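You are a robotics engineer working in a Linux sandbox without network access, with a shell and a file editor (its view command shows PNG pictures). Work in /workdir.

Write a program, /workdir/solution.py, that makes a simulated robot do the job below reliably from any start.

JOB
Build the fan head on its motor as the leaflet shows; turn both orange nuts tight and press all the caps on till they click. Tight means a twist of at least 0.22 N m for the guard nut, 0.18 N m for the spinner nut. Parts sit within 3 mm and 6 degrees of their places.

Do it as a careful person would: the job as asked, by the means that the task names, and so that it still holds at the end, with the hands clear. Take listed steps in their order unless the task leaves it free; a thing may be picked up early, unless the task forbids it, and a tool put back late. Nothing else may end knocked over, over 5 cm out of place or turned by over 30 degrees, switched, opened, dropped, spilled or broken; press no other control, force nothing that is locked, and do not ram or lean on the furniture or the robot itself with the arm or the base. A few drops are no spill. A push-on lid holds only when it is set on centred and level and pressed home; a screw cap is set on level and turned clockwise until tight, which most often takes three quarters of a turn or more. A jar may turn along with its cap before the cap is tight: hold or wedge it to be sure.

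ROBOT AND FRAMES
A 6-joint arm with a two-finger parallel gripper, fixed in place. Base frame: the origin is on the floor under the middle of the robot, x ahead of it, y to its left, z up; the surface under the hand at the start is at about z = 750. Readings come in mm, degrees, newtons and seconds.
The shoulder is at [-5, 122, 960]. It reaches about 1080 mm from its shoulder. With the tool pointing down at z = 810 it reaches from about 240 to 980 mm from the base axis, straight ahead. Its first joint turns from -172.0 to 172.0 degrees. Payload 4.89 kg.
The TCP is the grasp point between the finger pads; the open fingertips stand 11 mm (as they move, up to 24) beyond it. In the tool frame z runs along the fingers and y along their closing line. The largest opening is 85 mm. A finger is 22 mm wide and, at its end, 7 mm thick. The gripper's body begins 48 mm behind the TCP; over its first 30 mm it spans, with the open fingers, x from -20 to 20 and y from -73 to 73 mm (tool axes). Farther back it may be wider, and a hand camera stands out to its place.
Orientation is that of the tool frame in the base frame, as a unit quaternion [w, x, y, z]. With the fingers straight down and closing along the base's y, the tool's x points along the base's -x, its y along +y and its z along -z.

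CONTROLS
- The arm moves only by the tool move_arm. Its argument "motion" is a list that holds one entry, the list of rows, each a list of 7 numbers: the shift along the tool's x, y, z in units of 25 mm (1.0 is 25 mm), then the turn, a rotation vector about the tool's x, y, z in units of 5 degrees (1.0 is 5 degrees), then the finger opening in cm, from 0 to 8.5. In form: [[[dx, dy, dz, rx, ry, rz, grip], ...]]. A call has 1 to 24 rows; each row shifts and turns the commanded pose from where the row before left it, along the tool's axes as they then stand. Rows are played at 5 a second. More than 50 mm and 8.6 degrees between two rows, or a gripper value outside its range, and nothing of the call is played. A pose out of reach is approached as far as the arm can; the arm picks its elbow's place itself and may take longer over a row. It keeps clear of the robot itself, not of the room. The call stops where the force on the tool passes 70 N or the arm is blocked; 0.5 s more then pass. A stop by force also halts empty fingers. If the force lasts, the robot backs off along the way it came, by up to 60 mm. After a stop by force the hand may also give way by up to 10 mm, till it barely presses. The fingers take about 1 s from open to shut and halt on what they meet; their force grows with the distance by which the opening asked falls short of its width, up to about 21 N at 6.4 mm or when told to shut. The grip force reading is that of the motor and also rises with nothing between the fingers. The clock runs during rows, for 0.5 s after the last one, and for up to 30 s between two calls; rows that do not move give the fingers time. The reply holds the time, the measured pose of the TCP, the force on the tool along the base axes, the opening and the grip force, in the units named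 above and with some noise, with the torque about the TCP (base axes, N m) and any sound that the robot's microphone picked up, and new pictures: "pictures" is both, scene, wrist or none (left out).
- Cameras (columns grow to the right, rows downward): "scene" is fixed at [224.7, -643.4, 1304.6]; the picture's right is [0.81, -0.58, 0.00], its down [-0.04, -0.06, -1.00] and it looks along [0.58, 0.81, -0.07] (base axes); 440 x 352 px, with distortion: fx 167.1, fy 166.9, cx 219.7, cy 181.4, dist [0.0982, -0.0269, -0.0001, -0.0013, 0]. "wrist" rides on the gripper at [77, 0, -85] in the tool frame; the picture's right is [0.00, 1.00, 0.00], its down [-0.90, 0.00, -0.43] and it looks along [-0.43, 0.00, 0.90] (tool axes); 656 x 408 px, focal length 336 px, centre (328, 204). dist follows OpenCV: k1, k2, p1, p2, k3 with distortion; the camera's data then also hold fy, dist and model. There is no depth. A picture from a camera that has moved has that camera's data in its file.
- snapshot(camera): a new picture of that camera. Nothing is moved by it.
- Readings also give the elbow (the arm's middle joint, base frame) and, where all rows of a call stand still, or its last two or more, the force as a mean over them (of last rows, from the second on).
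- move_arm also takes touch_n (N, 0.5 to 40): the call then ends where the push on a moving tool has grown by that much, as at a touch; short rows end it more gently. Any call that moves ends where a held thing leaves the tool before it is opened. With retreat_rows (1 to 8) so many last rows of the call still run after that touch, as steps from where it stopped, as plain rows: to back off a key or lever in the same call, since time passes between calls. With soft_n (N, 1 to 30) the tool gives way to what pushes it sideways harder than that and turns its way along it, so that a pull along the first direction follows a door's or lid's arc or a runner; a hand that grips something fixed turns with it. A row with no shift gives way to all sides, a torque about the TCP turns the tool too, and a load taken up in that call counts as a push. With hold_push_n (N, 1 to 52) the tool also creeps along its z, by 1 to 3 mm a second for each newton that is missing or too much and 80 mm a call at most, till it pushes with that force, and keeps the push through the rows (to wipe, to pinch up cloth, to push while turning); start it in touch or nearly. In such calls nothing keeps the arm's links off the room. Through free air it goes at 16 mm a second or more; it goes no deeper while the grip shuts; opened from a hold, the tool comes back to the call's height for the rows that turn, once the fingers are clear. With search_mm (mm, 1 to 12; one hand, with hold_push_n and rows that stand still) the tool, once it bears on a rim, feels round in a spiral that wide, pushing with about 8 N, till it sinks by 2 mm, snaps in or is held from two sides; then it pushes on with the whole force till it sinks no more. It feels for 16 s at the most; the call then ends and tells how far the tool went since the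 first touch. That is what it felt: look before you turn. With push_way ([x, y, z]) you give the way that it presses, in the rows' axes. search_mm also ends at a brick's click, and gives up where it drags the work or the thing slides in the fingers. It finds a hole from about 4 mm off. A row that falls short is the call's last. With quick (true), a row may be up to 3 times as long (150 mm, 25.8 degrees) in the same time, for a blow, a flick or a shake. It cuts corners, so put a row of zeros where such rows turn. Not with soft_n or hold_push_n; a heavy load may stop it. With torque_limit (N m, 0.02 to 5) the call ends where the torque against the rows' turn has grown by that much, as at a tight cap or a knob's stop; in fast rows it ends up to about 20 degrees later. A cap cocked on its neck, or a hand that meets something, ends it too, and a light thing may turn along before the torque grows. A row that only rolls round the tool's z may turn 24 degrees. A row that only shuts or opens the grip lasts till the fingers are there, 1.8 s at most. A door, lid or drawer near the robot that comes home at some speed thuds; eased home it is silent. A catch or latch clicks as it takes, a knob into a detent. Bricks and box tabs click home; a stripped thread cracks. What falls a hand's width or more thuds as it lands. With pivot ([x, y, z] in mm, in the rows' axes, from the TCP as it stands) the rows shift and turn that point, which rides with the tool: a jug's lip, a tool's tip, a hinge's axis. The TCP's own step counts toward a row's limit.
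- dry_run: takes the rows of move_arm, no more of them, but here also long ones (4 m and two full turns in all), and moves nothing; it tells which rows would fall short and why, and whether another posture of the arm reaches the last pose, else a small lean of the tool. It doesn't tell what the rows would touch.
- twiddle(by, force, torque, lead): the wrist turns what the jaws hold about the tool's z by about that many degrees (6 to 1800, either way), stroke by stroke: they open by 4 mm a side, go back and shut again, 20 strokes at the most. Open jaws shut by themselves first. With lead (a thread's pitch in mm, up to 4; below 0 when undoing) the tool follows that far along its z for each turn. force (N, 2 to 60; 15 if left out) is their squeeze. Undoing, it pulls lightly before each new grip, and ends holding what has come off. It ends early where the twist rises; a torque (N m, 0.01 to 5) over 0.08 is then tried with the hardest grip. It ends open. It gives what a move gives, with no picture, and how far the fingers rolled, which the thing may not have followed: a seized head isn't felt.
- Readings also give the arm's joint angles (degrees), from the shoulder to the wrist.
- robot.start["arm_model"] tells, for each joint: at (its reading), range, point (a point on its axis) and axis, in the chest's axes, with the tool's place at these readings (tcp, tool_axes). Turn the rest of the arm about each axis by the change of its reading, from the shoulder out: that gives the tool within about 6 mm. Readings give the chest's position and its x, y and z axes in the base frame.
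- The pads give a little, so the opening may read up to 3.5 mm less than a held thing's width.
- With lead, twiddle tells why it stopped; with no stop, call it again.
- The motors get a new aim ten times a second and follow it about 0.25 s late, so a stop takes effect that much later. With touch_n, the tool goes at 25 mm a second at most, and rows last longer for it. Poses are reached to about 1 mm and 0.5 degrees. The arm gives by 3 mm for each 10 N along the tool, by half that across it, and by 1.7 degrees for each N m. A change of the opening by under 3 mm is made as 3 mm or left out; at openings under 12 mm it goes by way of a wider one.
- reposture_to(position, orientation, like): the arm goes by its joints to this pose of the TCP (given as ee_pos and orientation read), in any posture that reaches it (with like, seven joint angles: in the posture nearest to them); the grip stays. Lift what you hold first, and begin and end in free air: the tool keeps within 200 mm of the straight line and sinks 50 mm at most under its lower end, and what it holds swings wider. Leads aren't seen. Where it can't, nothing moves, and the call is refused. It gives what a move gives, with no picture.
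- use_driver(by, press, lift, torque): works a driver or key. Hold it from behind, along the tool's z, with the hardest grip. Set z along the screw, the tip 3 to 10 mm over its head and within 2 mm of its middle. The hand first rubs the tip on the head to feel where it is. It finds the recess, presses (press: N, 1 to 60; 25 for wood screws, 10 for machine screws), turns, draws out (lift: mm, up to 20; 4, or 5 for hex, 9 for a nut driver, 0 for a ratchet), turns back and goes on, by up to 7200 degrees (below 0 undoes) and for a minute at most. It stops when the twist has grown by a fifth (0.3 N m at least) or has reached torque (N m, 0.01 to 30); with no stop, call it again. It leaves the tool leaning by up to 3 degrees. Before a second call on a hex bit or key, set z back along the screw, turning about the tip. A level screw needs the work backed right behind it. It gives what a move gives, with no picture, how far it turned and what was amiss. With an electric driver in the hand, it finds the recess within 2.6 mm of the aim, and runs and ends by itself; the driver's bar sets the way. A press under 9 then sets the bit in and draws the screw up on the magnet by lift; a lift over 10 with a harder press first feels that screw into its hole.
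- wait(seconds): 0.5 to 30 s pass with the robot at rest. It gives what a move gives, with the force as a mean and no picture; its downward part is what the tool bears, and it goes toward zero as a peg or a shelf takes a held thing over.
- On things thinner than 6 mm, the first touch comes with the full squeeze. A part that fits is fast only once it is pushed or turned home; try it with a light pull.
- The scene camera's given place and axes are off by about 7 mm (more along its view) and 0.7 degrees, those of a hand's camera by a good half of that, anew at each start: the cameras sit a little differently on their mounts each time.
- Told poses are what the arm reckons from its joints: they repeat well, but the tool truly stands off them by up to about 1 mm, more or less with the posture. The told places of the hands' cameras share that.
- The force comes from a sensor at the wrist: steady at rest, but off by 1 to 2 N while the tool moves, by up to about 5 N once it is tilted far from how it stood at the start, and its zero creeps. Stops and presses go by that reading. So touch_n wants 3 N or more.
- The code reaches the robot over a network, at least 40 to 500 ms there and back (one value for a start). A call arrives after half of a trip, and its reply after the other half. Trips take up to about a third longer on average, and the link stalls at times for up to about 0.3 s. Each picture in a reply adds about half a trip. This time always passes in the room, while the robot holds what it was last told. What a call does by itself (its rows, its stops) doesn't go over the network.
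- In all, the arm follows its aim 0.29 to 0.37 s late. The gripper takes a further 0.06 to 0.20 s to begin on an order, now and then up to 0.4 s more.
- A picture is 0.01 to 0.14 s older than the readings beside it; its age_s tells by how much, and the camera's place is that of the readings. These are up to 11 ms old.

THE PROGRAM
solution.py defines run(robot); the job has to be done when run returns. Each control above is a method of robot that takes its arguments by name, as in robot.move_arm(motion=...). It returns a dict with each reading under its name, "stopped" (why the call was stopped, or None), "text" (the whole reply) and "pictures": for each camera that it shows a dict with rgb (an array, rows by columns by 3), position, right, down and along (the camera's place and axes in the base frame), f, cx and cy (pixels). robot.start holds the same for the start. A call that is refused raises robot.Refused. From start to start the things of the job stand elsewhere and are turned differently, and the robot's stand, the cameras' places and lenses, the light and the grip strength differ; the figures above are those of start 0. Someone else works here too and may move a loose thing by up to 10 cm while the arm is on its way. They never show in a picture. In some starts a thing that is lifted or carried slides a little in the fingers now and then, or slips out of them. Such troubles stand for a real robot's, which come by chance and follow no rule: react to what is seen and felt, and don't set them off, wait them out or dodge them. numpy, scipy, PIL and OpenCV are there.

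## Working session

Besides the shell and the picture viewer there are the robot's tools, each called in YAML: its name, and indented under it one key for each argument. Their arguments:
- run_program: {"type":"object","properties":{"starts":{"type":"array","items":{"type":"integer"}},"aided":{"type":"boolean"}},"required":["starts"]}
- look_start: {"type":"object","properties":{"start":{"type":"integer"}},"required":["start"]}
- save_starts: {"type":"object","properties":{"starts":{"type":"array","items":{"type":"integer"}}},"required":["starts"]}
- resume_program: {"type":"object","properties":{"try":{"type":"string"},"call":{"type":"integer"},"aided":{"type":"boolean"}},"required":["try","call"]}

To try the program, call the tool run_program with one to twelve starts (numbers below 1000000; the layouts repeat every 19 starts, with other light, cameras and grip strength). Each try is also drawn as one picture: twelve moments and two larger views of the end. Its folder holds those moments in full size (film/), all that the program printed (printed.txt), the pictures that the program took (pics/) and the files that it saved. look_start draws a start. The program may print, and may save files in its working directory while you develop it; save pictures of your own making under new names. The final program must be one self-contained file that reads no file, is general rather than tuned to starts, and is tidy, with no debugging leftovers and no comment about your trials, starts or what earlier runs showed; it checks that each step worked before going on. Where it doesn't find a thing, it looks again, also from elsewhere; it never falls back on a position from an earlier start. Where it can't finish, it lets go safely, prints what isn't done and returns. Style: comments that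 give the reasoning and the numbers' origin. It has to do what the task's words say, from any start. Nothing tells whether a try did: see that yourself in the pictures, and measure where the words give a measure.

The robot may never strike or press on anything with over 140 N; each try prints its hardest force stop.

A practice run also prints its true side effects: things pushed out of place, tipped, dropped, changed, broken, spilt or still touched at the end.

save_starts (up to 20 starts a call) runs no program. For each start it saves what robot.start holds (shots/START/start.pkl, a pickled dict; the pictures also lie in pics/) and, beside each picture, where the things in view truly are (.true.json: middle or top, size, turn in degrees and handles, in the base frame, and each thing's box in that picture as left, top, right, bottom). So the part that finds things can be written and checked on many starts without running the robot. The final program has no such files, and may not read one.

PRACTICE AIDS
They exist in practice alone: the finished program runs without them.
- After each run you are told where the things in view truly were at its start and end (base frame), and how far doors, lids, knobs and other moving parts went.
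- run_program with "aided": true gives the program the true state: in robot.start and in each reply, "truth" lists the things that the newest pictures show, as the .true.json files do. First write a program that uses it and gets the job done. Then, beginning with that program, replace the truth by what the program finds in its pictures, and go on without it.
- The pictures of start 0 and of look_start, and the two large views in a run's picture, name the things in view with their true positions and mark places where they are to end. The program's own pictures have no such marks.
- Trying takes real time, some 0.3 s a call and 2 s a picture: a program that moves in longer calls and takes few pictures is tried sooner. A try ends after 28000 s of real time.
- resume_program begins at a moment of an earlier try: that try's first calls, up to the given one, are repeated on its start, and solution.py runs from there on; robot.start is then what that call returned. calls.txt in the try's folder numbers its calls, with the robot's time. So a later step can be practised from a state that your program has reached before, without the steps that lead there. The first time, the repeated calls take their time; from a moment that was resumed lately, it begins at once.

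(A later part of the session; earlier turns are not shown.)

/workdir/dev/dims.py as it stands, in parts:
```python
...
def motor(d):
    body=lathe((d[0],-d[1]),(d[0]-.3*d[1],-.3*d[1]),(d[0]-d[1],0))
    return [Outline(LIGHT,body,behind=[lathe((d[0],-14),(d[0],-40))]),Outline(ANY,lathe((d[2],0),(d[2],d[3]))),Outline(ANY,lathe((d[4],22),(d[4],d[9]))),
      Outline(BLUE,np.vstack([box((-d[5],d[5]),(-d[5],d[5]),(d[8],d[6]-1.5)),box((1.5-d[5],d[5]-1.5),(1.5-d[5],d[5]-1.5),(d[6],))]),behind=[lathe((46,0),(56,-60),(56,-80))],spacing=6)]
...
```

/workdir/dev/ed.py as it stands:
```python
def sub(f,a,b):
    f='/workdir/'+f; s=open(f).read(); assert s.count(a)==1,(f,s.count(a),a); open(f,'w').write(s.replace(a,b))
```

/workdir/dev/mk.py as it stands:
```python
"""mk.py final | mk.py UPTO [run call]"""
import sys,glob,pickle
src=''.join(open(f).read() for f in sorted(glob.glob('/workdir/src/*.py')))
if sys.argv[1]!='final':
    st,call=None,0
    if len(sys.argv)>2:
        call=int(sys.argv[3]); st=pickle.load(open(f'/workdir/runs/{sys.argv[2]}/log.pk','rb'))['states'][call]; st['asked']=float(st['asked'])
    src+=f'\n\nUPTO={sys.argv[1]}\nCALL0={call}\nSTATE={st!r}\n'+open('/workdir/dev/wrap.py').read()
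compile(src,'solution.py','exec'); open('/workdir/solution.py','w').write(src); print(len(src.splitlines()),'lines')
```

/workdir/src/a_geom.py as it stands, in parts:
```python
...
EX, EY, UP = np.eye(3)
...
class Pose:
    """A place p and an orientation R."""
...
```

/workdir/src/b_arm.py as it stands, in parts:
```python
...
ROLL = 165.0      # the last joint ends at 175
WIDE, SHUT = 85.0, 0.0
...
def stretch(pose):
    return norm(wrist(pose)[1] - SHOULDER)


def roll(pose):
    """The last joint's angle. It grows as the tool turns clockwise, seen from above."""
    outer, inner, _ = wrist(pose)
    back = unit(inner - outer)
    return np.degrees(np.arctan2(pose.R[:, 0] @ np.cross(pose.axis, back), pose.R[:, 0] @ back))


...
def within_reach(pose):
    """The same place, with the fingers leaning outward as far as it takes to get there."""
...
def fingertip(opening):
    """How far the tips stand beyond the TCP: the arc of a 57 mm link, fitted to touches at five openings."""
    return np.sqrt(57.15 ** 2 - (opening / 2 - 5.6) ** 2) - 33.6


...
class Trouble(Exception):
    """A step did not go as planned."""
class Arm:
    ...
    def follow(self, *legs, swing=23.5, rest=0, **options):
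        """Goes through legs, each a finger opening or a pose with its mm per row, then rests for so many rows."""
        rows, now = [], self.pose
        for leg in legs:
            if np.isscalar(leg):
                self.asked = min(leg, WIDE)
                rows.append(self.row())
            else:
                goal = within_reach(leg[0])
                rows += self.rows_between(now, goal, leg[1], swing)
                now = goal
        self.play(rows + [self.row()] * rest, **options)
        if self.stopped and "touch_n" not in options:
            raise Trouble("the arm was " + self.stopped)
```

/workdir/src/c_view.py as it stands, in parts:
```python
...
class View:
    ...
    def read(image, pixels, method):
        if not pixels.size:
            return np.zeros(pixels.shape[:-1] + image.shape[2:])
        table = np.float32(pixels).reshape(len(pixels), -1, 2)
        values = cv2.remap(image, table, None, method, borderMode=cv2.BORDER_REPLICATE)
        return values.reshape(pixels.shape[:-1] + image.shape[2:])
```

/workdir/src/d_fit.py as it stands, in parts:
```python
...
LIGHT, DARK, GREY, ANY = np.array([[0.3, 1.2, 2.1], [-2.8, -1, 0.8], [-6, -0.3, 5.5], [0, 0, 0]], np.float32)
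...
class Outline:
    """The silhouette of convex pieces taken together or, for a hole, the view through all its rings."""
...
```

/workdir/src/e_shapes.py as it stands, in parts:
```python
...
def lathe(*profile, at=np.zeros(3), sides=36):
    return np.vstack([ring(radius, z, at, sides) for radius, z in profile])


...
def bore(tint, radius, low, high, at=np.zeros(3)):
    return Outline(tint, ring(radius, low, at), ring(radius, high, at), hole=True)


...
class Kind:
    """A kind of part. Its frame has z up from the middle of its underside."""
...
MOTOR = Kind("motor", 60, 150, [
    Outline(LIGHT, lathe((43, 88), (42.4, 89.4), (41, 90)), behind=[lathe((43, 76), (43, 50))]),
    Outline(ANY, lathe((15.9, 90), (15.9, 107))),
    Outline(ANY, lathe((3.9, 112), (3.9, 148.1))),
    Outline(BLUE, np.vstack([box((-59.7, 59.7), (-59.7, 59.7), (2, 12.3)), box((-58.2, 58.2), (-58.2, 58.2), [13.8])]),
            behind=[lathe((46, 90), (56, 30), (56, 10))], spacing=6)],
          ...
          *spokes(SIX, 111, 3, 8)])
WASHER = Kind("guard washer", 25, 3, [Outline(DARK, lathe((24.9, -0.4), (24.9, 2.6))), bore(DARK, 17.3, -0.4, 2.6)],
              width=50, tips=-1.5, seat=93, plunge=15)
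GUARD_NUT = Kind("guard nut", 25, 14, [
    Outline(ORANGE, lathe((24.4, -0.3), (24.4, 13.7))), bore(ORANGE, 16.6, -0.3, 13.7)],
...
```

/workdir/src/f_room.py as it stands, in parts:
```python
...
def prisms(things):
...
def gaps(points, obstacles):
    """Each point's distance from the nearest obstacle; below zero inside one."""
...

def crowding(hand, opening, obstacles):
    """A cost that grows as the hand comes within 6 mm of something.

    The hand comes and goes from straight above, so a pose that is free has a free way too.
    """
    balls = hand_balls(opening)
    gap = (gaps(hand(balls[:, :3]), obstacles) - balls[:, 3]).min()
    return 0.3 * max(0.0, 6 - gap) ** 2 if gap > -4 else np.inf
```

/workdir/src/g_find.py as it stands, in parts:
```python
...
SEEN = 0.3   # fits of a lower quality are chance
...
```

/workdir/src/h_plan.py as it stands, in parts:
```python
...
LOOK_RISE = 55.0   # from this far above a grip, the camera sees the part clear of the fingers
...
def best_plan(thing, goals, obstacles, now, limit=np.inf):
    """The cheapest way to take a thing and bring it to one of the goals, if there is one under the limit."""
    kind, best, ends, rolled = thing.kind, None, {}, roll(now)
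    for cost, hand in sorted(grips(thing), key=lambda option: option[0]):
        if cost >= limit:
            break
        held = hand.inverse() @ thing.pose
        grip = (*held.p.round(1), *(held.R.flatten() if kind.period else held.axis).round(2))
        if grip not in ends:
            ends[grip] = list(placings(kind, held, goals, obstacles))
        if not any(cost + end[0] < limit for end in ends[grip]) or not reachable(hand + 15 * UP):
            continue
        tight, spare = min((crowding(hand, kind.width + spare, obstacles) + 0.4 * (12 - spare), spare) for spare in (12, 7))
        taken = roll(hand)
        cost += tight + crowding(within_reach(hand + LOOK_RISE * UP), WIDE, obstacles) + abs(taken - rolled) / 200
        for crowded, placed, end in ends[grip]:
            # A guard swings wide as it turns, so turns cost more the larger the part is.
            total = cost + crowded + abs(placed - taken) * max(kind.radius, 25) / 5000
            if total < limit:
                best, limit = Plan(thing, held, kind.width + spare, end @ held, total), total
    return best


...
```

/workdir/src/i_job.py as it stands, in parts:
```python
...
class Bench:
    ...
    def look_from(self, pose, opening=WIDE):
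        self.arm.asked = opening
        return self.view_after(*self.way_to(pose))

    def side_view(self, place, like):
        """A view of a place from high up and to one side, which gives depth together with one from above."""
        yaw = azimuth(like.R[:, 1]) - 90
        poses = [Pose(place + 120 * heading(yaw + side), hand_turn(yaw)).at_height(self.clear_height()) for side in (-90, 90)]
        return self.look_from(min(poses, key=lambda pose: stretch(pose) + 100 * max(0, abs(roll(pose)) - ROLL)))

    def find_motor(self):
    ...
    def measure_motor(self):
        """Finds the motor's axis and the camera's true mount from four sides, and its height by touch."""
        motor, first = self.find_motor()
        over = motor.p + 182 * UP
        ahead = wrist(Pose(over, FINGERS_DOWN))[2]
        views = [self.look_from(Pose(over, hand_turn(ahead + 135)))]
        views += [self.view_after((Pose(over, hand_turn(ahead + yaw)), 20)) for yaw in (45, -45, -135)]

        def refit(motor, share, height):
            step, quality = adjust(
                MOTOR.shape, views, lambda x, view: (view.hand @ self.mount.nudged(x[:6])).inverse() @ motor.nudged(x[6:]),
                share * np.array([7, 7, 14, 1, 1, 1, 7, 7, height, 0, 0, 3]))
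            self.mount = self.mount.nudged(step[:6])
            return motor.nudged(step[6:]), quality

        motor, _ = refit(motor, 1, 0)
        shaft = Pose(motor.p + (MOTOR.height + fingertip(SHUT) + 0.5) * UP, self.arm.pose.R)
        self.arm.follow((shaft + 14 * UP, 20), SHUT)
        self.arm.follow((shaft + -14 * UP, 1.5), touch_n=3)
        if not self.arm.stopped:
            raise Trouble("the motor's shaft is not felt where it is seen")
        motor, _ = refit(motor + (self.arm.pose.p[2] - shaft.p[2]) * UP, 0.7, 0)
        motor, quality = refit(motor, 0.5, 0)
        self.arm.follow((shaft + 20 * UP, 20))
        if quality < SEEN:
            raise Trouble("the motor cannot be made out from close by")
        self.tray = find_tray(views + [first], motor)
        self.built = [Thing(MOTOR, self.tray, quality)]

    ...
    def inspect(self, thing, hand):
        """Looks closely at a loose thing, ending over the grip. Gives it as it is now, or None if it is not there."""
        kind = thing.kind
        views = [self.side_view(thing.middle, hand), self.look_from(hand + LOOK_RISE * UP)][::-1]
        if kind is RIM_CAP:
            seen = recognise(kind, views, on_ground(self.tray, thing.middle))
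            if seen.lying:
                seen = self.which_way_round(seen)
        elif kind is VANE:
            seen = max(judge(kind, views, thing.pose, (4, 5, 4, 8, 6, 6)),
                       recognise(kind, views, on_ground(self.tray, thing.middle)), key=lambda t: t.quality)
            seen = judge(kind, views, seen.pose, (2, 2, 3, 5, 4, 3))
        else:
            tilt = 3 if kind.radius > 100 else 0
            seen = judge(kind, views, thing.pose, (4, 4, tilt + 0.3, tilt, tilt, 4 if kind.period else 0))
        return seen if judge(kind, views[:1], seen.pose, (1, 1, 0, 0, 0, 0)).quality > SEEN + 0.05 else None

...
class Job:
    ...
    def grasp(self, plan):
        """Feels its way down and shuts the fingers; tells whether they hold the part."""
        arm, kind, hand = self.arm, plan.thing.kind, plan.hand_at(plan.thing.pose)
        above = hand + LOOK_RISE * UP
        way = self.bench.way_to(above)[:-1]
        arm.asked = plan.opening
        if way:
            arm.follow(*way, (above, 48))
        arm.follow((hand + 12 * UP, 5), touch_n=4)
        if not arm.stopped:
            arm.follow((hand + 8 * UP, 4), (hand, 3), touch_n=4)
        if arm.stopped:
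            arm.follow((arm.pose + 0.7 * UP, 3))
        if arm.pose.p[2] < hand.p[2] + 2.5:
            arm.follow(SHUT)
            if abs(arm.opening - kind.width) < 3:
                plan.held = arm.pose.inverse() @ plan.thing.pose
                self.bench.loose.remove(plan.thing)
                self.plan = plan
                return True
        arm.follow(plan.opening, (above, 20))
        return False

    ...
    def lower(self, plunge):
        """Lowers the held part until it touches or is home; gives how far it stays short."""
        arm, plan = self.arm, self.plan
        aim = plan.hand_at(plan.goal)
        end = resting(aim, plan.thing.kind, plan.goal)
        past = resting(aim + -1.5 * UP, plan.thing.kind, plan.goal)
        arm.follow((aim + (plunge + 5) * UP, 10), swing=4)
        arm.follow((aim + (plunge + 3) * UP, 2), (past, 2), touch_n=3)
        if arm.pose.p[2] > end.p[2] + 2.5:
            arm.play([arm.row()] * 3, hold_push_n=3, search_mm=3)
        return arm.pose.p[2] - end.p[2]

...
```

```bash
cd /workdir && python - <<'E'
exec(open('/workdir/dev/ed.py').read())
sub('src/e_shapes.py','''WASHER = Kind("guard washer", 25, 3, [Outline(DARK, lathe((24.9, -0.4), (24.9, 2.6))), bore(DARK, 17.3, -0.4, 2.6)],
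              width=50,''','''WASHER = Kind("guard washer", 25, 3, [
    Outline(GREY + DARK / 3, lathe((24.9, -0.4), (24.9, 2.6))), bore(GREY + DARK / 3, 17.3, -0.4, 2.6)],
    width=49,''')
sub('src/b_arm.py','''            raise Trouble("the arm was " + self.stopped)
''','''            raise Trouble("the arm was " + self.stopped)

    def feel(self, *legs, slack=0.0):
        """Goes down until the tool touches something; gives how far it stays above the last pose.

        The force reading is rough in motion, so a touch counts only if it comes again at the same height.
        """
        short = np.inf
        for _ in range(4):
            self.follow(*legs, touch_n=3)
            legs, before, short = legs[-1:], short, self.pose.p[2] - legs[-1][0].p[2]
            if not self.stopped or short < slack or short > before - 0.7:
                break
        return short
''')
sub('src/f_room.py','''def crowding(''','''def out_of_sight(place, hand, obstacles):
    """Whether something stands between the camera and a place."""
    return gaps(np.linspace(place, hand([77, 0, -85]), 24)[7:], obstacles).min() < 6


def crowding(''')
sub('src/h_plan.py','''        taken = roll(hand)
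        cost += tight + crowding(within_reach(hand + LOOK_RISE * UP), WIDE, obstacles) + abs(taken - rolled) / 200
''','''        taken, above = roll(hand), within_reach(hand + LOOK_RISE * UP)
        cost += tight + crowding(above, WIDE, obstacles) + 6 * out_of_sight(thing.middle, above, obstacles)
        cost += abs(taken - rolled) / 200
''')
sub('src/i_job.py','''        return self.look_from(min(poses, key=lambda pose: stretch(pose) + 100 * max(0, abs(roll(pose)) - ROLL)))
''','''        return self.look_from(min(poses, key=lambda pose: (
            abs(roll(pose)) > ROLL, out_of_sight(place, within_reach(pose), prisms(self.built)), stretch(pose))))
''')
sub('src/i_job.py','''        shaft = Pose(motor.p + (MOTOR.height + fingertip(SHUT) + 0.5) * UP, self.arm.pose.R)
        self.arm.follow((shaft + 14 * UP, 20), SHUT)
        self.arm.follow((shaft + -14 * UP, 1.5), touch_n=3)
        if not self.arm.stopped:
''','''        # The shaft's point is to meet the flat end of one finger, not the joint between the two.
        shaft = Pose(motor.p + (MOTOR.height + fingertip(SHUT) + 0.5) * UP, self.arm.pose.R) @ Pose(3.5 * EY)
        self.arm.follow((shaft + 14 * UP, 20), SHUT)
        if self.arm.feel((shaft + -14 * UP, 1.5)) < 2:
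''')
sub('src/i_job.py',"quality > SEEN + 0.05 else None","quality > SEEN - 0.05 else None")
sub('src/i_job.py','''        arm.follow((hand + 12 * UP, 5), touch_n=4)
        if not arm.stopped:
            arm.follow((hand + 8 * UP, 4), (hand, 3), touch_n=4)
        if arm.stopped:
''','''        if arm.feel((hand + 14 * UP, 5)) < 3:
            arm.feel((hand + 10 * UP, 4), (hand, 3), slack=0.5)
        if arm.stopped:
''')
sub('src/i_job.py',"arm.follow((aim + (plunge + 3) * UP, 2), (past, 2), touch_n=3)","arm.feel((aim + (plunge + 3) * UP, 2), (past, 2), slack=2.5)")
E
python dev/mk.py 8
```

```text
1420 lines
```

run_program:
  starts: [0,2,5,7,16,18]
  aided: true

```text
start 0: the program ran to its end; ended at 512 s after 173 calls; force stops 0; side effects: none; picture: runs/016_start0/film.png
truly, at the start (base frame, mm): rear guard middle [444.0, 610.0, 784.0], turned -15.0 degrees; guard washer middle [608.0, 552.0, 768.0], turned -45.0 degrees; drive collar middle [499.0, 442.0, 769.0], turned -45.0 degrees; vane hub middle [827.0, 332.0, 766.0], turned -45.0 degrees; fan vane middle [454.0, 376.0, 775.0], turned 45.0 degrees; fan vane middle [504.0, 327.0, 775.0], turned 45.0 degrees; fan vane middle [553.0, 277.0, 775.0], turned 45.0 degrees; fan vane middle [603.0, 228.0, 775.0], turned 45.0 degrees; fan vane middle [652.0, 178.0, 775.0], turned 45.0 degrees; clamp disc middle [771.0, 276.0, 769.0], turned -45.0 degrees; front guard middle [885.0, 168.0, 786.0], turned -15.0 degrees; guard nut middle [548.0, 491.0, 765.0], turned -45.0 degrees; spinner nut middle [719.0, 224.0, 769.0], turned -45.0 degrees; rim cap middle [637.0, 101.0, 757.0], turned 23.0 degrees; rim cap middle [707.0, 69.0, 765.0], turned -77.0 degrees; rim cap middle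 [765.0, 65.0, 765.0], turned -45.0 degrees
truly, at the end (base frame, mm): rear guard middle [669.0, 392.0, 874.0], turned -46.0 degrees; vane hub middle [827.0, 332.0, 766.0], turned -45.0 degrees; fan vane middle [453.0, 377.0, 773.0], turned 45.0 degrees; fan vane middle [503.0, 328.0, 773.0], turned 45.0 degrees; fan vane middle [552.0, 278.0, 773.0], turned 45.0 degrees; fan vane middle [602.0, 229.0, 773.0], turned 45.0 degrees; fan vane middle [651.0, 179.0, 773.0], turned 45.0 degrees; clamp disc middle [771.0, 276.0, 769.0], turned -45.0 degrees; front guard middle [885.0, 168.0, 786.0], turned -15.0 degrees; guard nut middle [548.0, 491.0, 765.0], turned -45.0 degrees; spinner nut middle [719.0, 224.0, 769.0], turned -45.0 degrees; rim cap middle [637.0, 101.0, 757.0], turned 23.0 degrees; rim cap middle [707.0, 69.0, 765.0], turned -77.0 degrees; rim cap middle [765.0, 65.0, 765.0], turned -45.0 degrees; hub cap middle [810.0, 18.0, 769.0], turned -45.0 degrees; blue work shorts middle [1234.0, 96.0, 779.0], its own corners (two of the hem, then the upper outer ends) [[1242.0, 39.0, 751.0], [1303.0, 115.0, 751.0], [1311.0, 115.0, 785.0], [1296.0, 35.0, 751.0]], the middle of its top edge [1289.0, 166.0, 805.0], 24% lying open
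                                                                                                                                                                                                                                                                                                                                                                                                                                                                                                                                                                                                                                                                                                                                                                                                                                                                                                                                                                                                                                                                                                                                                                                                                                                                                                                                                                                                                                                                                                                                                                                                                                                                                                                                                                                                                                                                                                                                                                                                                                                                                                                                                                                                                                                                                                                                built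 2 clicks 0 cpu 128 ['41:grasp failed', '54:grasp failed', '65:grasp failed', '76:grasp failed', '87:grasp failed', '99:grasp failed', '110:grasp failed', '121:grasp failed', '133:grasp failed', '145:grasp failed', '156:grasp failed', '168:grasp failed']

start 2: the program ran to its end; ended at 540 s after 185 calls; force stops 0; side effects: none; picture: runs/016_start2/film.png
truly, at the start (base frame, mm): rear guard middle [409.0, 786.0, 784.0], turned -15.0 degrees; guard washer middle [573.0, 728.0, 768.0], turned -45.0 degrees; drive collar middle [463.0, 619.0, 769.0], turned -45.0 degrees; vane hub middle [792.0, 509.0, 766.0], turned -45.0 degrees; fan vane middle [419.0, 553.0, 775.0], turned 45.0 degrees; fan vane middle [468.0, 504.0, 775.0], turned 45.0 degrees; fan vane middle [518.0, 454.0, 775.0], turned 45.0 degrees; fan vane middle [567.0, 405.0, 775.0], turned 45.0 degrees; fan vane middle [617.0, 355.0, 775.0], turned 45.0 degrees; clamp disc middle [735.0, 453.0, 769.0], turned -45.0 degrees; front guard middle [850.0, 345.0, 786.0], turned -15.0 degrees; guard nut middle [545.0, 636.0, 765.0], turned 156.0 degrees; spinner nut middle [665.0, 437.0, 769.0], turned -177.0 degrees; rim cap middle [666.0, 305.0, 765.0], turned -45.0 degrees; rim cap middle [369.0, 602.0, 765.0], turned -45.0 degrees; rim cap middle [672.0, 267.0, 765.0], turned -14.0 degrees
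truly, at the end (base frame, mm): rear guard middle [632.0, 569.0, 874.0], turned -45.0 degrees; guard washer middle [632.0, 570.0, 852.0], turned -61.0 degrees; vane hub middle [633.0, 569.0, 884.0], turned -53.0 degrees; fan vane middle [418.0, 554.0, 773.0], turned 45.0 degrees; fan vane middle [665.0, 531.0, 884.0], turned -49.0 degrees; fan vane middle [679.0, 588.0, 882.0], turned 23.0 degrees; fan vane middle [566.0, 405.0, 773.0], turned 45.0 degrees; fan vane middle [632.0, 619.0, 883.0], turned 92.0 degrees; clamp disc middle [736.0, 452.0, 769.0], turned -45.0 degrees; front guard middle [850.0, 345.0, 786.0], turned -15.0 degrees; guard nut middle [633.0, 569.0, 861.0], turned 149.0 degrees; spinner nut middle [717.0, 287.0, 769.0], turned 168.0 degrees; rim cap middle [369.0, 602.0, 765.0], turned -45.0 degrees; rim cap middle [331.0, 605.0, 765.0], turned -152.0 degrees; rim cap middle [257.0, 692.0, 765.0], turned -175.0 degrees; hub cap middle [774.0, 194.0, 769.0], turned -45.0 degrees
                                                                                                                                                                                                                                                                                                                                                                                                                                                                                                                                                                                                                                                                                                                                                                                                                                                                                                                                                                                                                                                                                                                                                                                                                                                                                                                                                                                                                                    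                                                                                                                                                                                                                                                                                                                                                                                                                                                                                                                                                                                                                                                                                                                                                                                                                                                                                                                                                                                                                                                                                                                                     built 8 clicks 0 cpu 24 []

start 5: the program ran to its end; ended at 688 s after 202 calls; force stops 0; side effects: none; picture: runs/016_start5/film.png
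truly, at the start (base frame, mm): rear guard middle [515.0, 751.0, 784.0], turned -15.0 degrees; vane hub middle [898.0, 474.0, 766.0], turned -45.0 degrees; fan vane middle [525.0, 518.0, 775.0], turned 45.0 degrees; fan vane middle [574.0, 468.0, 775.0], turned 45.0 degrees; fan vane middle [624.0, 419.0, 775.0], turned 45.0 degrees; fan vane middle [673.0, 369.0, 775.0], turned 45.0 degrees; fan vane middle [723.0, 320.0, 775.0], turned 45.0 degrees; clamp disc middle [841.0, 417.0, 769.0], turned -45.0 degrees; front guard middle [956.0, 310.0, 786.0], turned -15.0 degrees; guard nut middle [619.0, 633.0, 765.0], turned -45.0 degrees; spinner nut middle [793.0, 461.0, 769.0], turned -51.0 degrees; rim cap middle [433.0, 500.0, 757.0], turned -55.0 degrees; rim cap middle [355.0, 603.0, 757.0], turned 1.0 degrees; rim cap middle [415.0, 581.0, 765.0], turned 1.0 degrees; hub cap middle [880.0, 159.0, 769.0], turned -45.0 degrees
truly, at the end (base frame, mm): rear guard middle [740.0, 533.0, 874.0], turned -46.0 degrees; vane hub middle [898.0, 474.0, 766.0], turned -45.0 degrees; fan vane middle [524.0, 519.0, 773.0], turned 45.0 degrees; fan vane middle [573.0, 469.0, 773.0], turned 45.0 degrees; fan vane middle [672.0, 370.0, 773.0], turned 45.0 degrees; fan vane middle [722.0, 320.0, 773.0], turned 45.0 degrees; clamp disc middle [842.0, 417.0, 769.0], turned -45.0 degrees; front guard middle [956.0, 310.0, 786.0], turned -15.0 degrees; guard nut middle [619.0, 633.0, 765.0], turned -45.0 degrees; spinner nut middle [803.0, 315.0, 769.0], turned -66.0 degrees; rim cap middle [775.0, 213.0, 765.0], turned -12.0 degrees; rim cap middle [836.0, 206.0, 765.0], turned -45.0 degrees; hub cap middle [881.0, 159.0, 769.0], turned -45.0 degrees; blue work shorts middle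 [1305.0, 237.0, 779.0], its own corners (two of the hem, then the upper outer ends) [[1313.0, 180.0, 751.0], [1374.0, 256.0, 751.0], [1381.0, 256.0, 785.0], [1367.0, 176.0, 751.0]], the middle of its top edge [1359.0, 308.0, 805.0], 24% lying open
                                                                                                                                                                                                                                                                                                                                                                                                                                                                                                                                                                                                                                                                                                                                                                                                                                                                                                                                                                                                                                                                                                                                                                                                                                                                                                                                                                                                                                                                                                                                                                                                                                                                                                                                                                                                                                                                                                                                                                                                                                                                                                                                                                                                                                       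            built 2 clicks 0 cpu 130 ['33:put_on:the arm was stopped in row 8: the held thing left the tool; ', '69:grasp failed', '81:grasp failed', '93:grasp failed', '104:grasp failed', '115:grasp failed', '126:grasp failed', '138:grasp failed', '149:grasp failed', '162:grasp failed', '173:grasp failed', '185:grasp failed', '197:grasp failed']

start 7: the program ran to its end; ended at 571 s after 186 calls; force stops 0; side effects: none; picture: runs/016_start7/film.png
truly, at the start (base frame, mm): rear guard middle [409.0, 786.0, 784.0], turned -15.0 degrees; vane hub middle [759.0, 554.0, 766.0], turned -135.0 degrees; fan vane middle [419.0, 553.0, 775.0], turned 45.0 degrees; fan vane middle [468.0, 504.0, 775.0], turned 45.0 degrees; fan vane middle [518.0, 454.0, 775.0], turned 45.0 degrees; fan vane middle [567.0, 405.0, 775.0], turned 45.0 degrees; fan vane middle [617.0, 355.0, 775.0], turned 45.0 degrees; clamp disc middle [735.0, 453.0, 769.0], turned -45.0 degrees; front guard middle [850.0, 345.0, 786.0], turned -15.0 degrees; guard nut middle [513.0, 668.0, 765.0], turned -45.0 degrees; spinner nut middle [684.0, 401.0, 769.0], turned -45.0 degrees; rim cap middle [699.0, 223.0, 765.0], turned 123.0 degrees; rim cap middle [630.0, 254.0, 757.0], turned 164.0 degrees; rim cap middle [730.0, 242.0, 765.0], turned -45.0 degrees; hub cap middle [774.0, 194.0, 769.0], turned -45.0 degrees
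truly, at the end (base frame, mm): rear guard middle [632.0, 569.0, 874.0], turned -45.0 degrees; vane hub middle [632.0, 569.0, 884.0], turned -166.0 degrees; fan vane middle [631.0, 520.0, 881.0], turned -91.0 degrees; fan vane middle [467.0, 505.0, 773.0], turned 45.0 degrees; fan vane middle [378.0, 667.0, 764.0], turned -42.0 degrees; fan vane middle [566.0, 406.0, 773.0], turned 45.0 degrees; fan vane middle [615.0, 356.0, 773.0], turned 45.0 degrees; clamp disc middle [735.0, 453.0, 769.0], turned -45.0 degrees; front guard middle [850.0, 345.0, 786.0], turned -15.0 degrees; spinner nut middle [684.0, 401.0, 769.0], turned -45.0 degrees; rim cap middle [317.0, 602.0, 765.0], turned -69.0 degrees; rim cap middle [379.0, 499.0, 757.0], turned 51.0 degrees; rim cap middle [254.0, 675.0, 765.0], turned -65.0 degrees; hub cap middle [774.0, 194.0, 769.0], turned -45.0 degrees; motor housing middle [633.0, 569.0, 833.0], turned -45.0 degrees; fan head tray middle [601.0, 537.0, 764.0], turned -45.0 degrees
                                                                                                                                                                                                                                                                                                                                                                                                                                                                                                                                                                                                                                                                                                                                                                                                                                                                                                                                                                                                                                                                                                                                                                                                                                                                                                                                                                                                                                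                                                                                                                                                                                                                                                                                                                                                                                                                                                                                                                                                                                                                                                                                                                                                                                                                                                                                                                                                                                                        built 5 clicks 0 cpu 32 ['148:seat none', '163:lower short', '168:lower short', '173:lower short', '178:lower short', '178:put_on:the vane does not go on']

start 16: the program ran to its end; ended at 505 s after 163 calls; force stops 0; side effects: none; picture: runs/016_start16/film.png
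truly, at the start (base frame, mm): rear guard middle [545.0, 666.0, 785.0], turned 44.0 degrees; guard washer middle [679.0, 552.0, 768.0], turned -45.0 degrees; drive collar middle [569.0, 442.0, 769.0], turned -45.0 degrees; vane hub middle [898.0, 332.0, 766.0], turned -45.0 degrees; fan vane middle [525.0, 376.0, 775.0], turned 45.0 degrees; fan vane middle [574.0, 327.0, 775.0], turned 45.0 degrees; fan vane middle [624.0, 277.0, 775.0], turned 45.0 degrees; fan vane middle [673.0, 228.0, 775.0], turned 45.0 degrees; fan vane middle [722.0, 179.0, 773.0], turned 44.0 degrees; clamp disc middle [841.0, 276.0, 769.0], turned -45.0 degrees; front guard middle [956.0, 168.0, 786.0], turned -15.0 degrees; guard nut middle [619.0, 491.0, 765.0], turned -45.0 degrees; spinner nut middle [750.0, 255.0, 769.0], turned -88.0 degrees; rim cap middle [750.0, 59.0, 757.0], turned 86.0 degrees; rim cap middle [337.0, 536.0, 765.0], turned -56.0 degrees; rim cap middle [605.0, 203.0, 757.0], turned 43.0 degrees
truly, at the end (base frame, mm): rear guard middle [739.0, 392.0, 874.0], turned 15.0 degrees; guard washer middle [739.0, 392.0, 852.0], turned -60.0 degrees; vane hub middle [739.0, 392.0, 884.0], turned -43.0 degrees; fan vane middle [777.0, 361.0, 884.0], turned -39.0 degrees; fan vane middle [573.0, 328.0, 773.0], turned 45.0 degrees; fan vane middle [783.0, 415.0, 882.0], turned 25.0 degrees; fan vane middle [672.0, 229.0, 773.0], turned 45.0 degrees; fan vane middle [727.0, 441.0, 883.0], turned 105.0 degrees; clamp disc middle [841.0, 276.0, 769.0], turned -45.0 degrees; front guard middle [956.0, 168.0, 786.0], turned -15.0 degrees; guard nut middle [739.0, 393.0, 861.0], turned -56.0 degrees; spinner nut middle [803.0, 216.0, 769.0], turned -89.0 degrees; rim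 cap middle [337.0, 536.0, 765.0], turned -56.0 degrees; rim cap middle [484.0, 324.0, 757.0], turned -42.0 degrees; hub cap middle [880.0, 18.0, 769.0], turned -45.0 degrees; motor housing middle [739.0, 393.0, 833.0], turned -45.0 degrees
                                                                                                                                                                                                                                                                                                                                                                                                                                                                                                                                                                                                                                                                                                                                                                                                                                                                                                                                                                                                                                                                                                                                                                                                                                                                                                                                                                                                                                                                                                                                                                                                                                                                                                                                                                                                                                                                                                                                                                                                                                                                                                                                                                                                                                               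                                                                                                                                                                                                                                                                                                                          built 8 clicks 0 cpu 23 []

start 18: the program ran to its end; ended at 569 s after 181 calls; force stops 0; side effects: none; picture: runs/016_start18/film.png
truly, at the start (base frame, mm): rear guard middle [585.0, 680.0, 784.0], turned -15.0 degrees; guard washer middle [750.0, 622.0, 768.0], turned -45.0 degrees; drive collar middle [640.0, 513.0, 769.0], turned -45.0 degrees; vane hub middle [969.0, 403.0, 766.0], turned -45.0 degrees; fan vane middle [596.0, 447.0, 775.0], turned 45.0 degrees; fan vane middle [645.0, 398.0, 775.0], turned 45.0 degrees; fan vane middle [695.0, 348.0, 775.0], turned 45.0 degrees; fan vane middle [744.0, 299.0, 775.0], turned 45.0 degrees; fan vane middle [794.0, 249.0, 775.0], turned 45.0 degrees; clamp disc middle [912.0, 346.0, 769.0], turned -45.0 degrees; front guard middle [1027.0, 239.0, 786.0], turned -15.0 degrees; guard nut middle [689.0, 562.0, 765.0], turned -45.0 degrees; spinner nut middle [861.0, 295.0, 769.0], turned -45.0 degrees; rim cap middle [823.0, 135.0, 757.0], turned 116.0 degrees; rim cap middle [504.0, 448.0, 757.0], turned -54.0 degrees; rim cap middle [890.0, 115.0, 765.0], turned -45.0 degrees
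truly, at the end (base frame, mm): rear guard middle [810.0, 462.0, 874.0], turned -46.0 degrees; guard washer middle [811.0, 462.0, 852.0], turned -46.0 degrees; vane hub middle [969.0, 403.0, 766.0], turned -45.0 degrees; fan vane middle [595.0, 448.0, 773.0], turned 45.0 degrees; fan vane middle [644.0, 398.0, 773.0], turned 45.0 degrees; fan vane middle [694.0, 349.0, 773.0], turned 45.0 degrees; fan vane middle [743.0, 299.0, 773.0], turned 45.0 degrees; fan vane middle [793.0, 250.0, 773.0], turned 45.0 degrees; clamp disc middle [912.0, 346.0, 769.0], turned -45.0 degrees; front guard middle [1027.0, 239.0, 786.0], turned -15.0 degrees; guard nut middle [690.0, 562.0, 765.0], turned -45.0 degrees; spinner nut middle [861.0, 295.0, 769.0], turned -45.0 degrees; rim cap middle [890.0, 115.0, 765.0], turned -45.0 degrees; hub cap middle [951.0, 88.0, 769.0], turned -45.0 degrees; blue work shorts middle [1376.0, 166.0, 779.0], its own corners (two of the hem, then the upper outer ends) [[1383.0, 110.0, 751.0], [1444.0, 185.0, 751.0], [1452.0, 185.0, 785.0], [1438.0, 105.0, 751.0]], the middle of its top edge [1430.0, 237.0, 805.0], 24% lying open
                                                                                                                                                                                                                                                                                                                                                                                                                                                                                                                                                                                                                                                                                                                                                                                                                                                                                                                                                                                                                                                                                                                                                                                                                                                                              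                                                                                                                                                                                                                                                                                                                                                                                                                                                                                                                                                                                                                                                                                                                                                                                                                                                                                                                                                                                                                                                 built 2 clicks 0 cpu 126 ['19:grasp failed', '56:grasp failed', '68:grasp failed', '81:grasp failed', '92:grasp failed', '103:grasp failed', '114:grasp failed', '127:grasp failed', '139:grasp failed', '151:grasp failed', '163:grasp failed', '176:grasp failed']
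```

```bash
cd /workdir && ls && ls runs && wc -l src/*.py && cat dev/log.sh && cat dev/mk.py && cat dev/wrap.py
```

```text
dev
pics
runs
shots
solution.py
src
start0
tmp
002_start1
003_start0
004_start0
005_start0
006_start0
007_start0
008_start0
009_start0
010_start0
011_start16
011_start18
011_start5
011_start9
012_start0
012_start19
012_start38
013_start0
014_start0
015_start0
015_start5
016_start0
016_start16
016_start18
016_start2
016_start5
016_start7
  104 src/a_geom.py
  159 src/b_arm.py
   61 src/c_view.py
  152 src/d_fit.py
  129 src/e_shapes.py
   88 src/f_room.py
  133 src/g_find.py
  100 src/h_plan.py
  400 src/i_job.py
 1326 total
#!/bin/bash
grep -v "^            <" /workdir/runs/$1/printed.txt | grep -v "^$" | sed 's/  */ /g; s/the force on the tool changed by as much as was asked.*/TOUCH/; s/the torque grew.*/TORQUE/' | cut -c1-${2:-230}
"""mk.py final | mk.py UPTO [run call]"""
import sys,glob,pickle
src=''.join(open(f).read() for f in sorted(glob.glob('/workdir/src/*.py')))
if sys.argv[1]!='final':
    st,call=None,0
    if len(sys.argv)>2:
        call=int(sys.argv[3]); st=pickle.load(open(f'/workdir/runs/{sys.argv[2]}/log.pk','rb'))['states'][call]; st['asked']=float(st['asked'])
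    src+=f'\n\nUPTO={sys.argv[1]}\nCALL0={call}\nSTATE={st!r}\n'+open('/workdir/dev/wrap.py').read()
compile(src,'solution.py','exec'); open('/workdir/solution.py','w').write(src); print(len(src.splitlines()),'lines')


# ---- development wrapper
import pickle,time,base64,traceback
np.set_printoptions(suppress=True,precision=1,linewidth=200,legacy='1.25')
LOG={'calls':{},'states':{},'ev':[]}; N=[CALL0]; JOB=[None]; KINDS={k.name:k for k in PARTS+[MOTOR]}; BRIEF=[]
def say(*a): print(f'{N[0]:4d} {JOB[0].arm.reply["clock"]:6.0f}',*a)
def pp(p): return (p.p.tolist(),p.R.tolist())
def up_(p): return Pose(p[0],np.array(p[1]))
def pt(t): return (t.kind.name,pp(t.pose),float(t.quality))
def ut(t): return Thing(KINDS[t[0]],up_(t[1]),t[2])
def loc(p): return JOB[0].bench.tray.inverse()(p)
def truth_of(t):
    T=[x for x in JOB[0].arm.reply.get('truth') or [] if x['name'].endswith(t.kind.name)]
    if not T: return ''
    m=t.pose([33.5,0,-5]) if t.kind is VANE else t.middle; x=min(T,key=lambda x:norm(np.array(x['centre'])-m))
    return f" err {m-x['centre']} tilt {x['tilt']}"+(f" dyaw {wrap(t.pose.yaw-x['yaw'],t.kind.period):.1f}" if t.kind.period else '')
def fmt(x):
    if isinstance(x,Thing): return f'<{x.kind.name} {loc(x.pose.p)} yaw {x.pose.yaw:.1f} tilt {slope(x.pose.axis):.1f} q {x.quality:.2f}{truth_of(x)}>'
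    if isinstance(x,Kind): return x.name
    if isinstance(x,Pose): return f'({loc(x.p)} yaw {wrap(azimuth(x.R[:,1])-90):.0f} lean {min(slope(-x.axis),slope(x.axis)):.0f})'
    if isinstance(x,Plan): return f'plan cost {x.cost:.1f} held {x.held.p} w {x.opening} {fmt(x.hand_at(x.thing.pose))} -> {fmt(x.hand_at(x.goal))}'
    if isinstance(x,(float,np.floating)): return f'{x:.2f}'
    if isinstance(x,(list,tuple,View)): return ''
    return str(x)
def watch(cls,name,after=None,before=None):
    if not hasattr(cls,name): return
    f=getattr(cls,name)
    def g(s,*a,**k):
        if before: before(s,*a,**k)
        try: r=f(s,*a,**k)
        except Trouble as e: say('  !!',name,e); BRIEF.append(f'{N[0]}:{name}:{str(e)[:60]}'); raise
        say(' ',name,*[fmt(x) for x in a[:1]],'=>',fmt(r),after(s,r) if after else ''); return r
    setattr(cls,name,g)
_note=Arm.note
def note(s,r):
    _note(s,r)
    if JOB[0]: N[0]+=1
    d={k:v for k,v in r.items() if k!='pictures'}
    if 'wrist' in (r.get('pictures') or {}): d['pictures']={'wrist':{k:v for k,v in r['pictures']['wrist'].items() if k!='rgb'}}
    LOG['calls'][N[0]]=d
    if JOB[0]:
        keys=('clock','ee_pos','orientation','force','mean force','ft_torque','opening','grasp_force','joint','elbow','chest','picture','truth')
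        extra=[l[:110] for l in r['text'].split('\n') if l.strip() and not l.strip().startswith(keys)]
        if extra: say('      ',loc(s.pose.p),'F',r['force'],'w',s.opening,' / '.join(extra))
Arm.note=note
class Enough(Exception): pass
def snap(s,kind,*a,**k):
    b=s.bench; LOG['states'][N[0]]=dict(mount=pp(b.mount),tray=pp(b.tray),loose=[pt(t) for t in b.loose],built=[pt(t) for t in b.built],asked=s.arm.asked)
    say('INSTALL',kind.name,len(b.built),'cpu %.0f'%time.process_time())
    if len(b.built)>UPTO: raise Enough
def hold_before(s,*a): s.was=s.plan.held
def hold_after(s,r):
    p=s.plan; d=p.held@s.was.inverse(); t=Thing(p.thing.kind,s.arm.pose@p.held); LOG['ev'].append((N[0],'hold',pt(t),pp(s.arm.pose@s.was)))
    return f'moved {p.held.p-s.was.p} turned {turn_of(d.R)}'+truth_of(t)
def seen_after(tag):
    def f(s,r):
        if r: LOG['ev'].append((N[0],tag,pt(r)))
        else: BRIEF.append(f'{N[0]}:{tag} none')
        return ''
    return f
def flag(tag,bad):
    def f(s,r):
        if bad(r): BRIEF.append(f'{N[0]}:{tag}')
        return f'w {s.arm.opening}'
    return f
watch(Bench,'measure_motor',lambda s,r:f'{s.tray.p} yaw {s.tray.yaw:.2f} q {s.built[0].quality:.2f} mount {s.mount.p}')
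watch(Bench,'survey',lambda s,r:''.join('\n            '+fmt(t) for t in s.loose))
watch(Bench,'inspect',seen_after('inspect')); watch(Bench,'which_way_round'); watch(Bench,'check_seat',seen_after('seat'))
watch(Job,'choose'); watch(Job,'grasp',flag('grasp failed',lambda r:not r)); watch(Job,'check_hold',hold_after,hold_before); watch(Job,'lower',flag('lower short',lambda r:r>2.5)); watch(Job,'press'); watch(Job,'wring'); watch(Job,'put_on')
_install=Job.install; SKIP=[0]
def install(s,*a,**k):
    if SKIP[0]>0: SKIP[0]-=1; return
    snap(s,*a,**k); return _install(s,*a,**k)
Job.install=install
_init=Job.__init__
def init(s,robot):
    _init(s,robot); JOB[0]=s
    if STATE:
        b=s.bench; b.mount,b.tray=up_(STATE['mount']),up_(STATE['tray']); b.loose=[ut(t) for t in STATE['loose']]; b.built=[ut(t) for t in STATE['built']]; s.arm.asked=STATE['asked']
        s.prepare=lambda:None; SKIP[0]=len(b.built)-1
Job.__init__=init
_run=run
def run(robot):
    try: _run(robot)
    except Enough: print('enough')
    except Exception: print(traceback.format_exc()[-900:])
    b=JOB[0].bench; LOG['mount']=pp(b.mount); LOG['tray']=pp(b.tray); pickle.dump(LOG,open('log.pk','wb'))
    print(' '*2600+'built',len(b.built)-1,'clicks',JOB[0].arm.clicks,'cpu %.0f'%time.process_time(),BRIEF[:14])
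```

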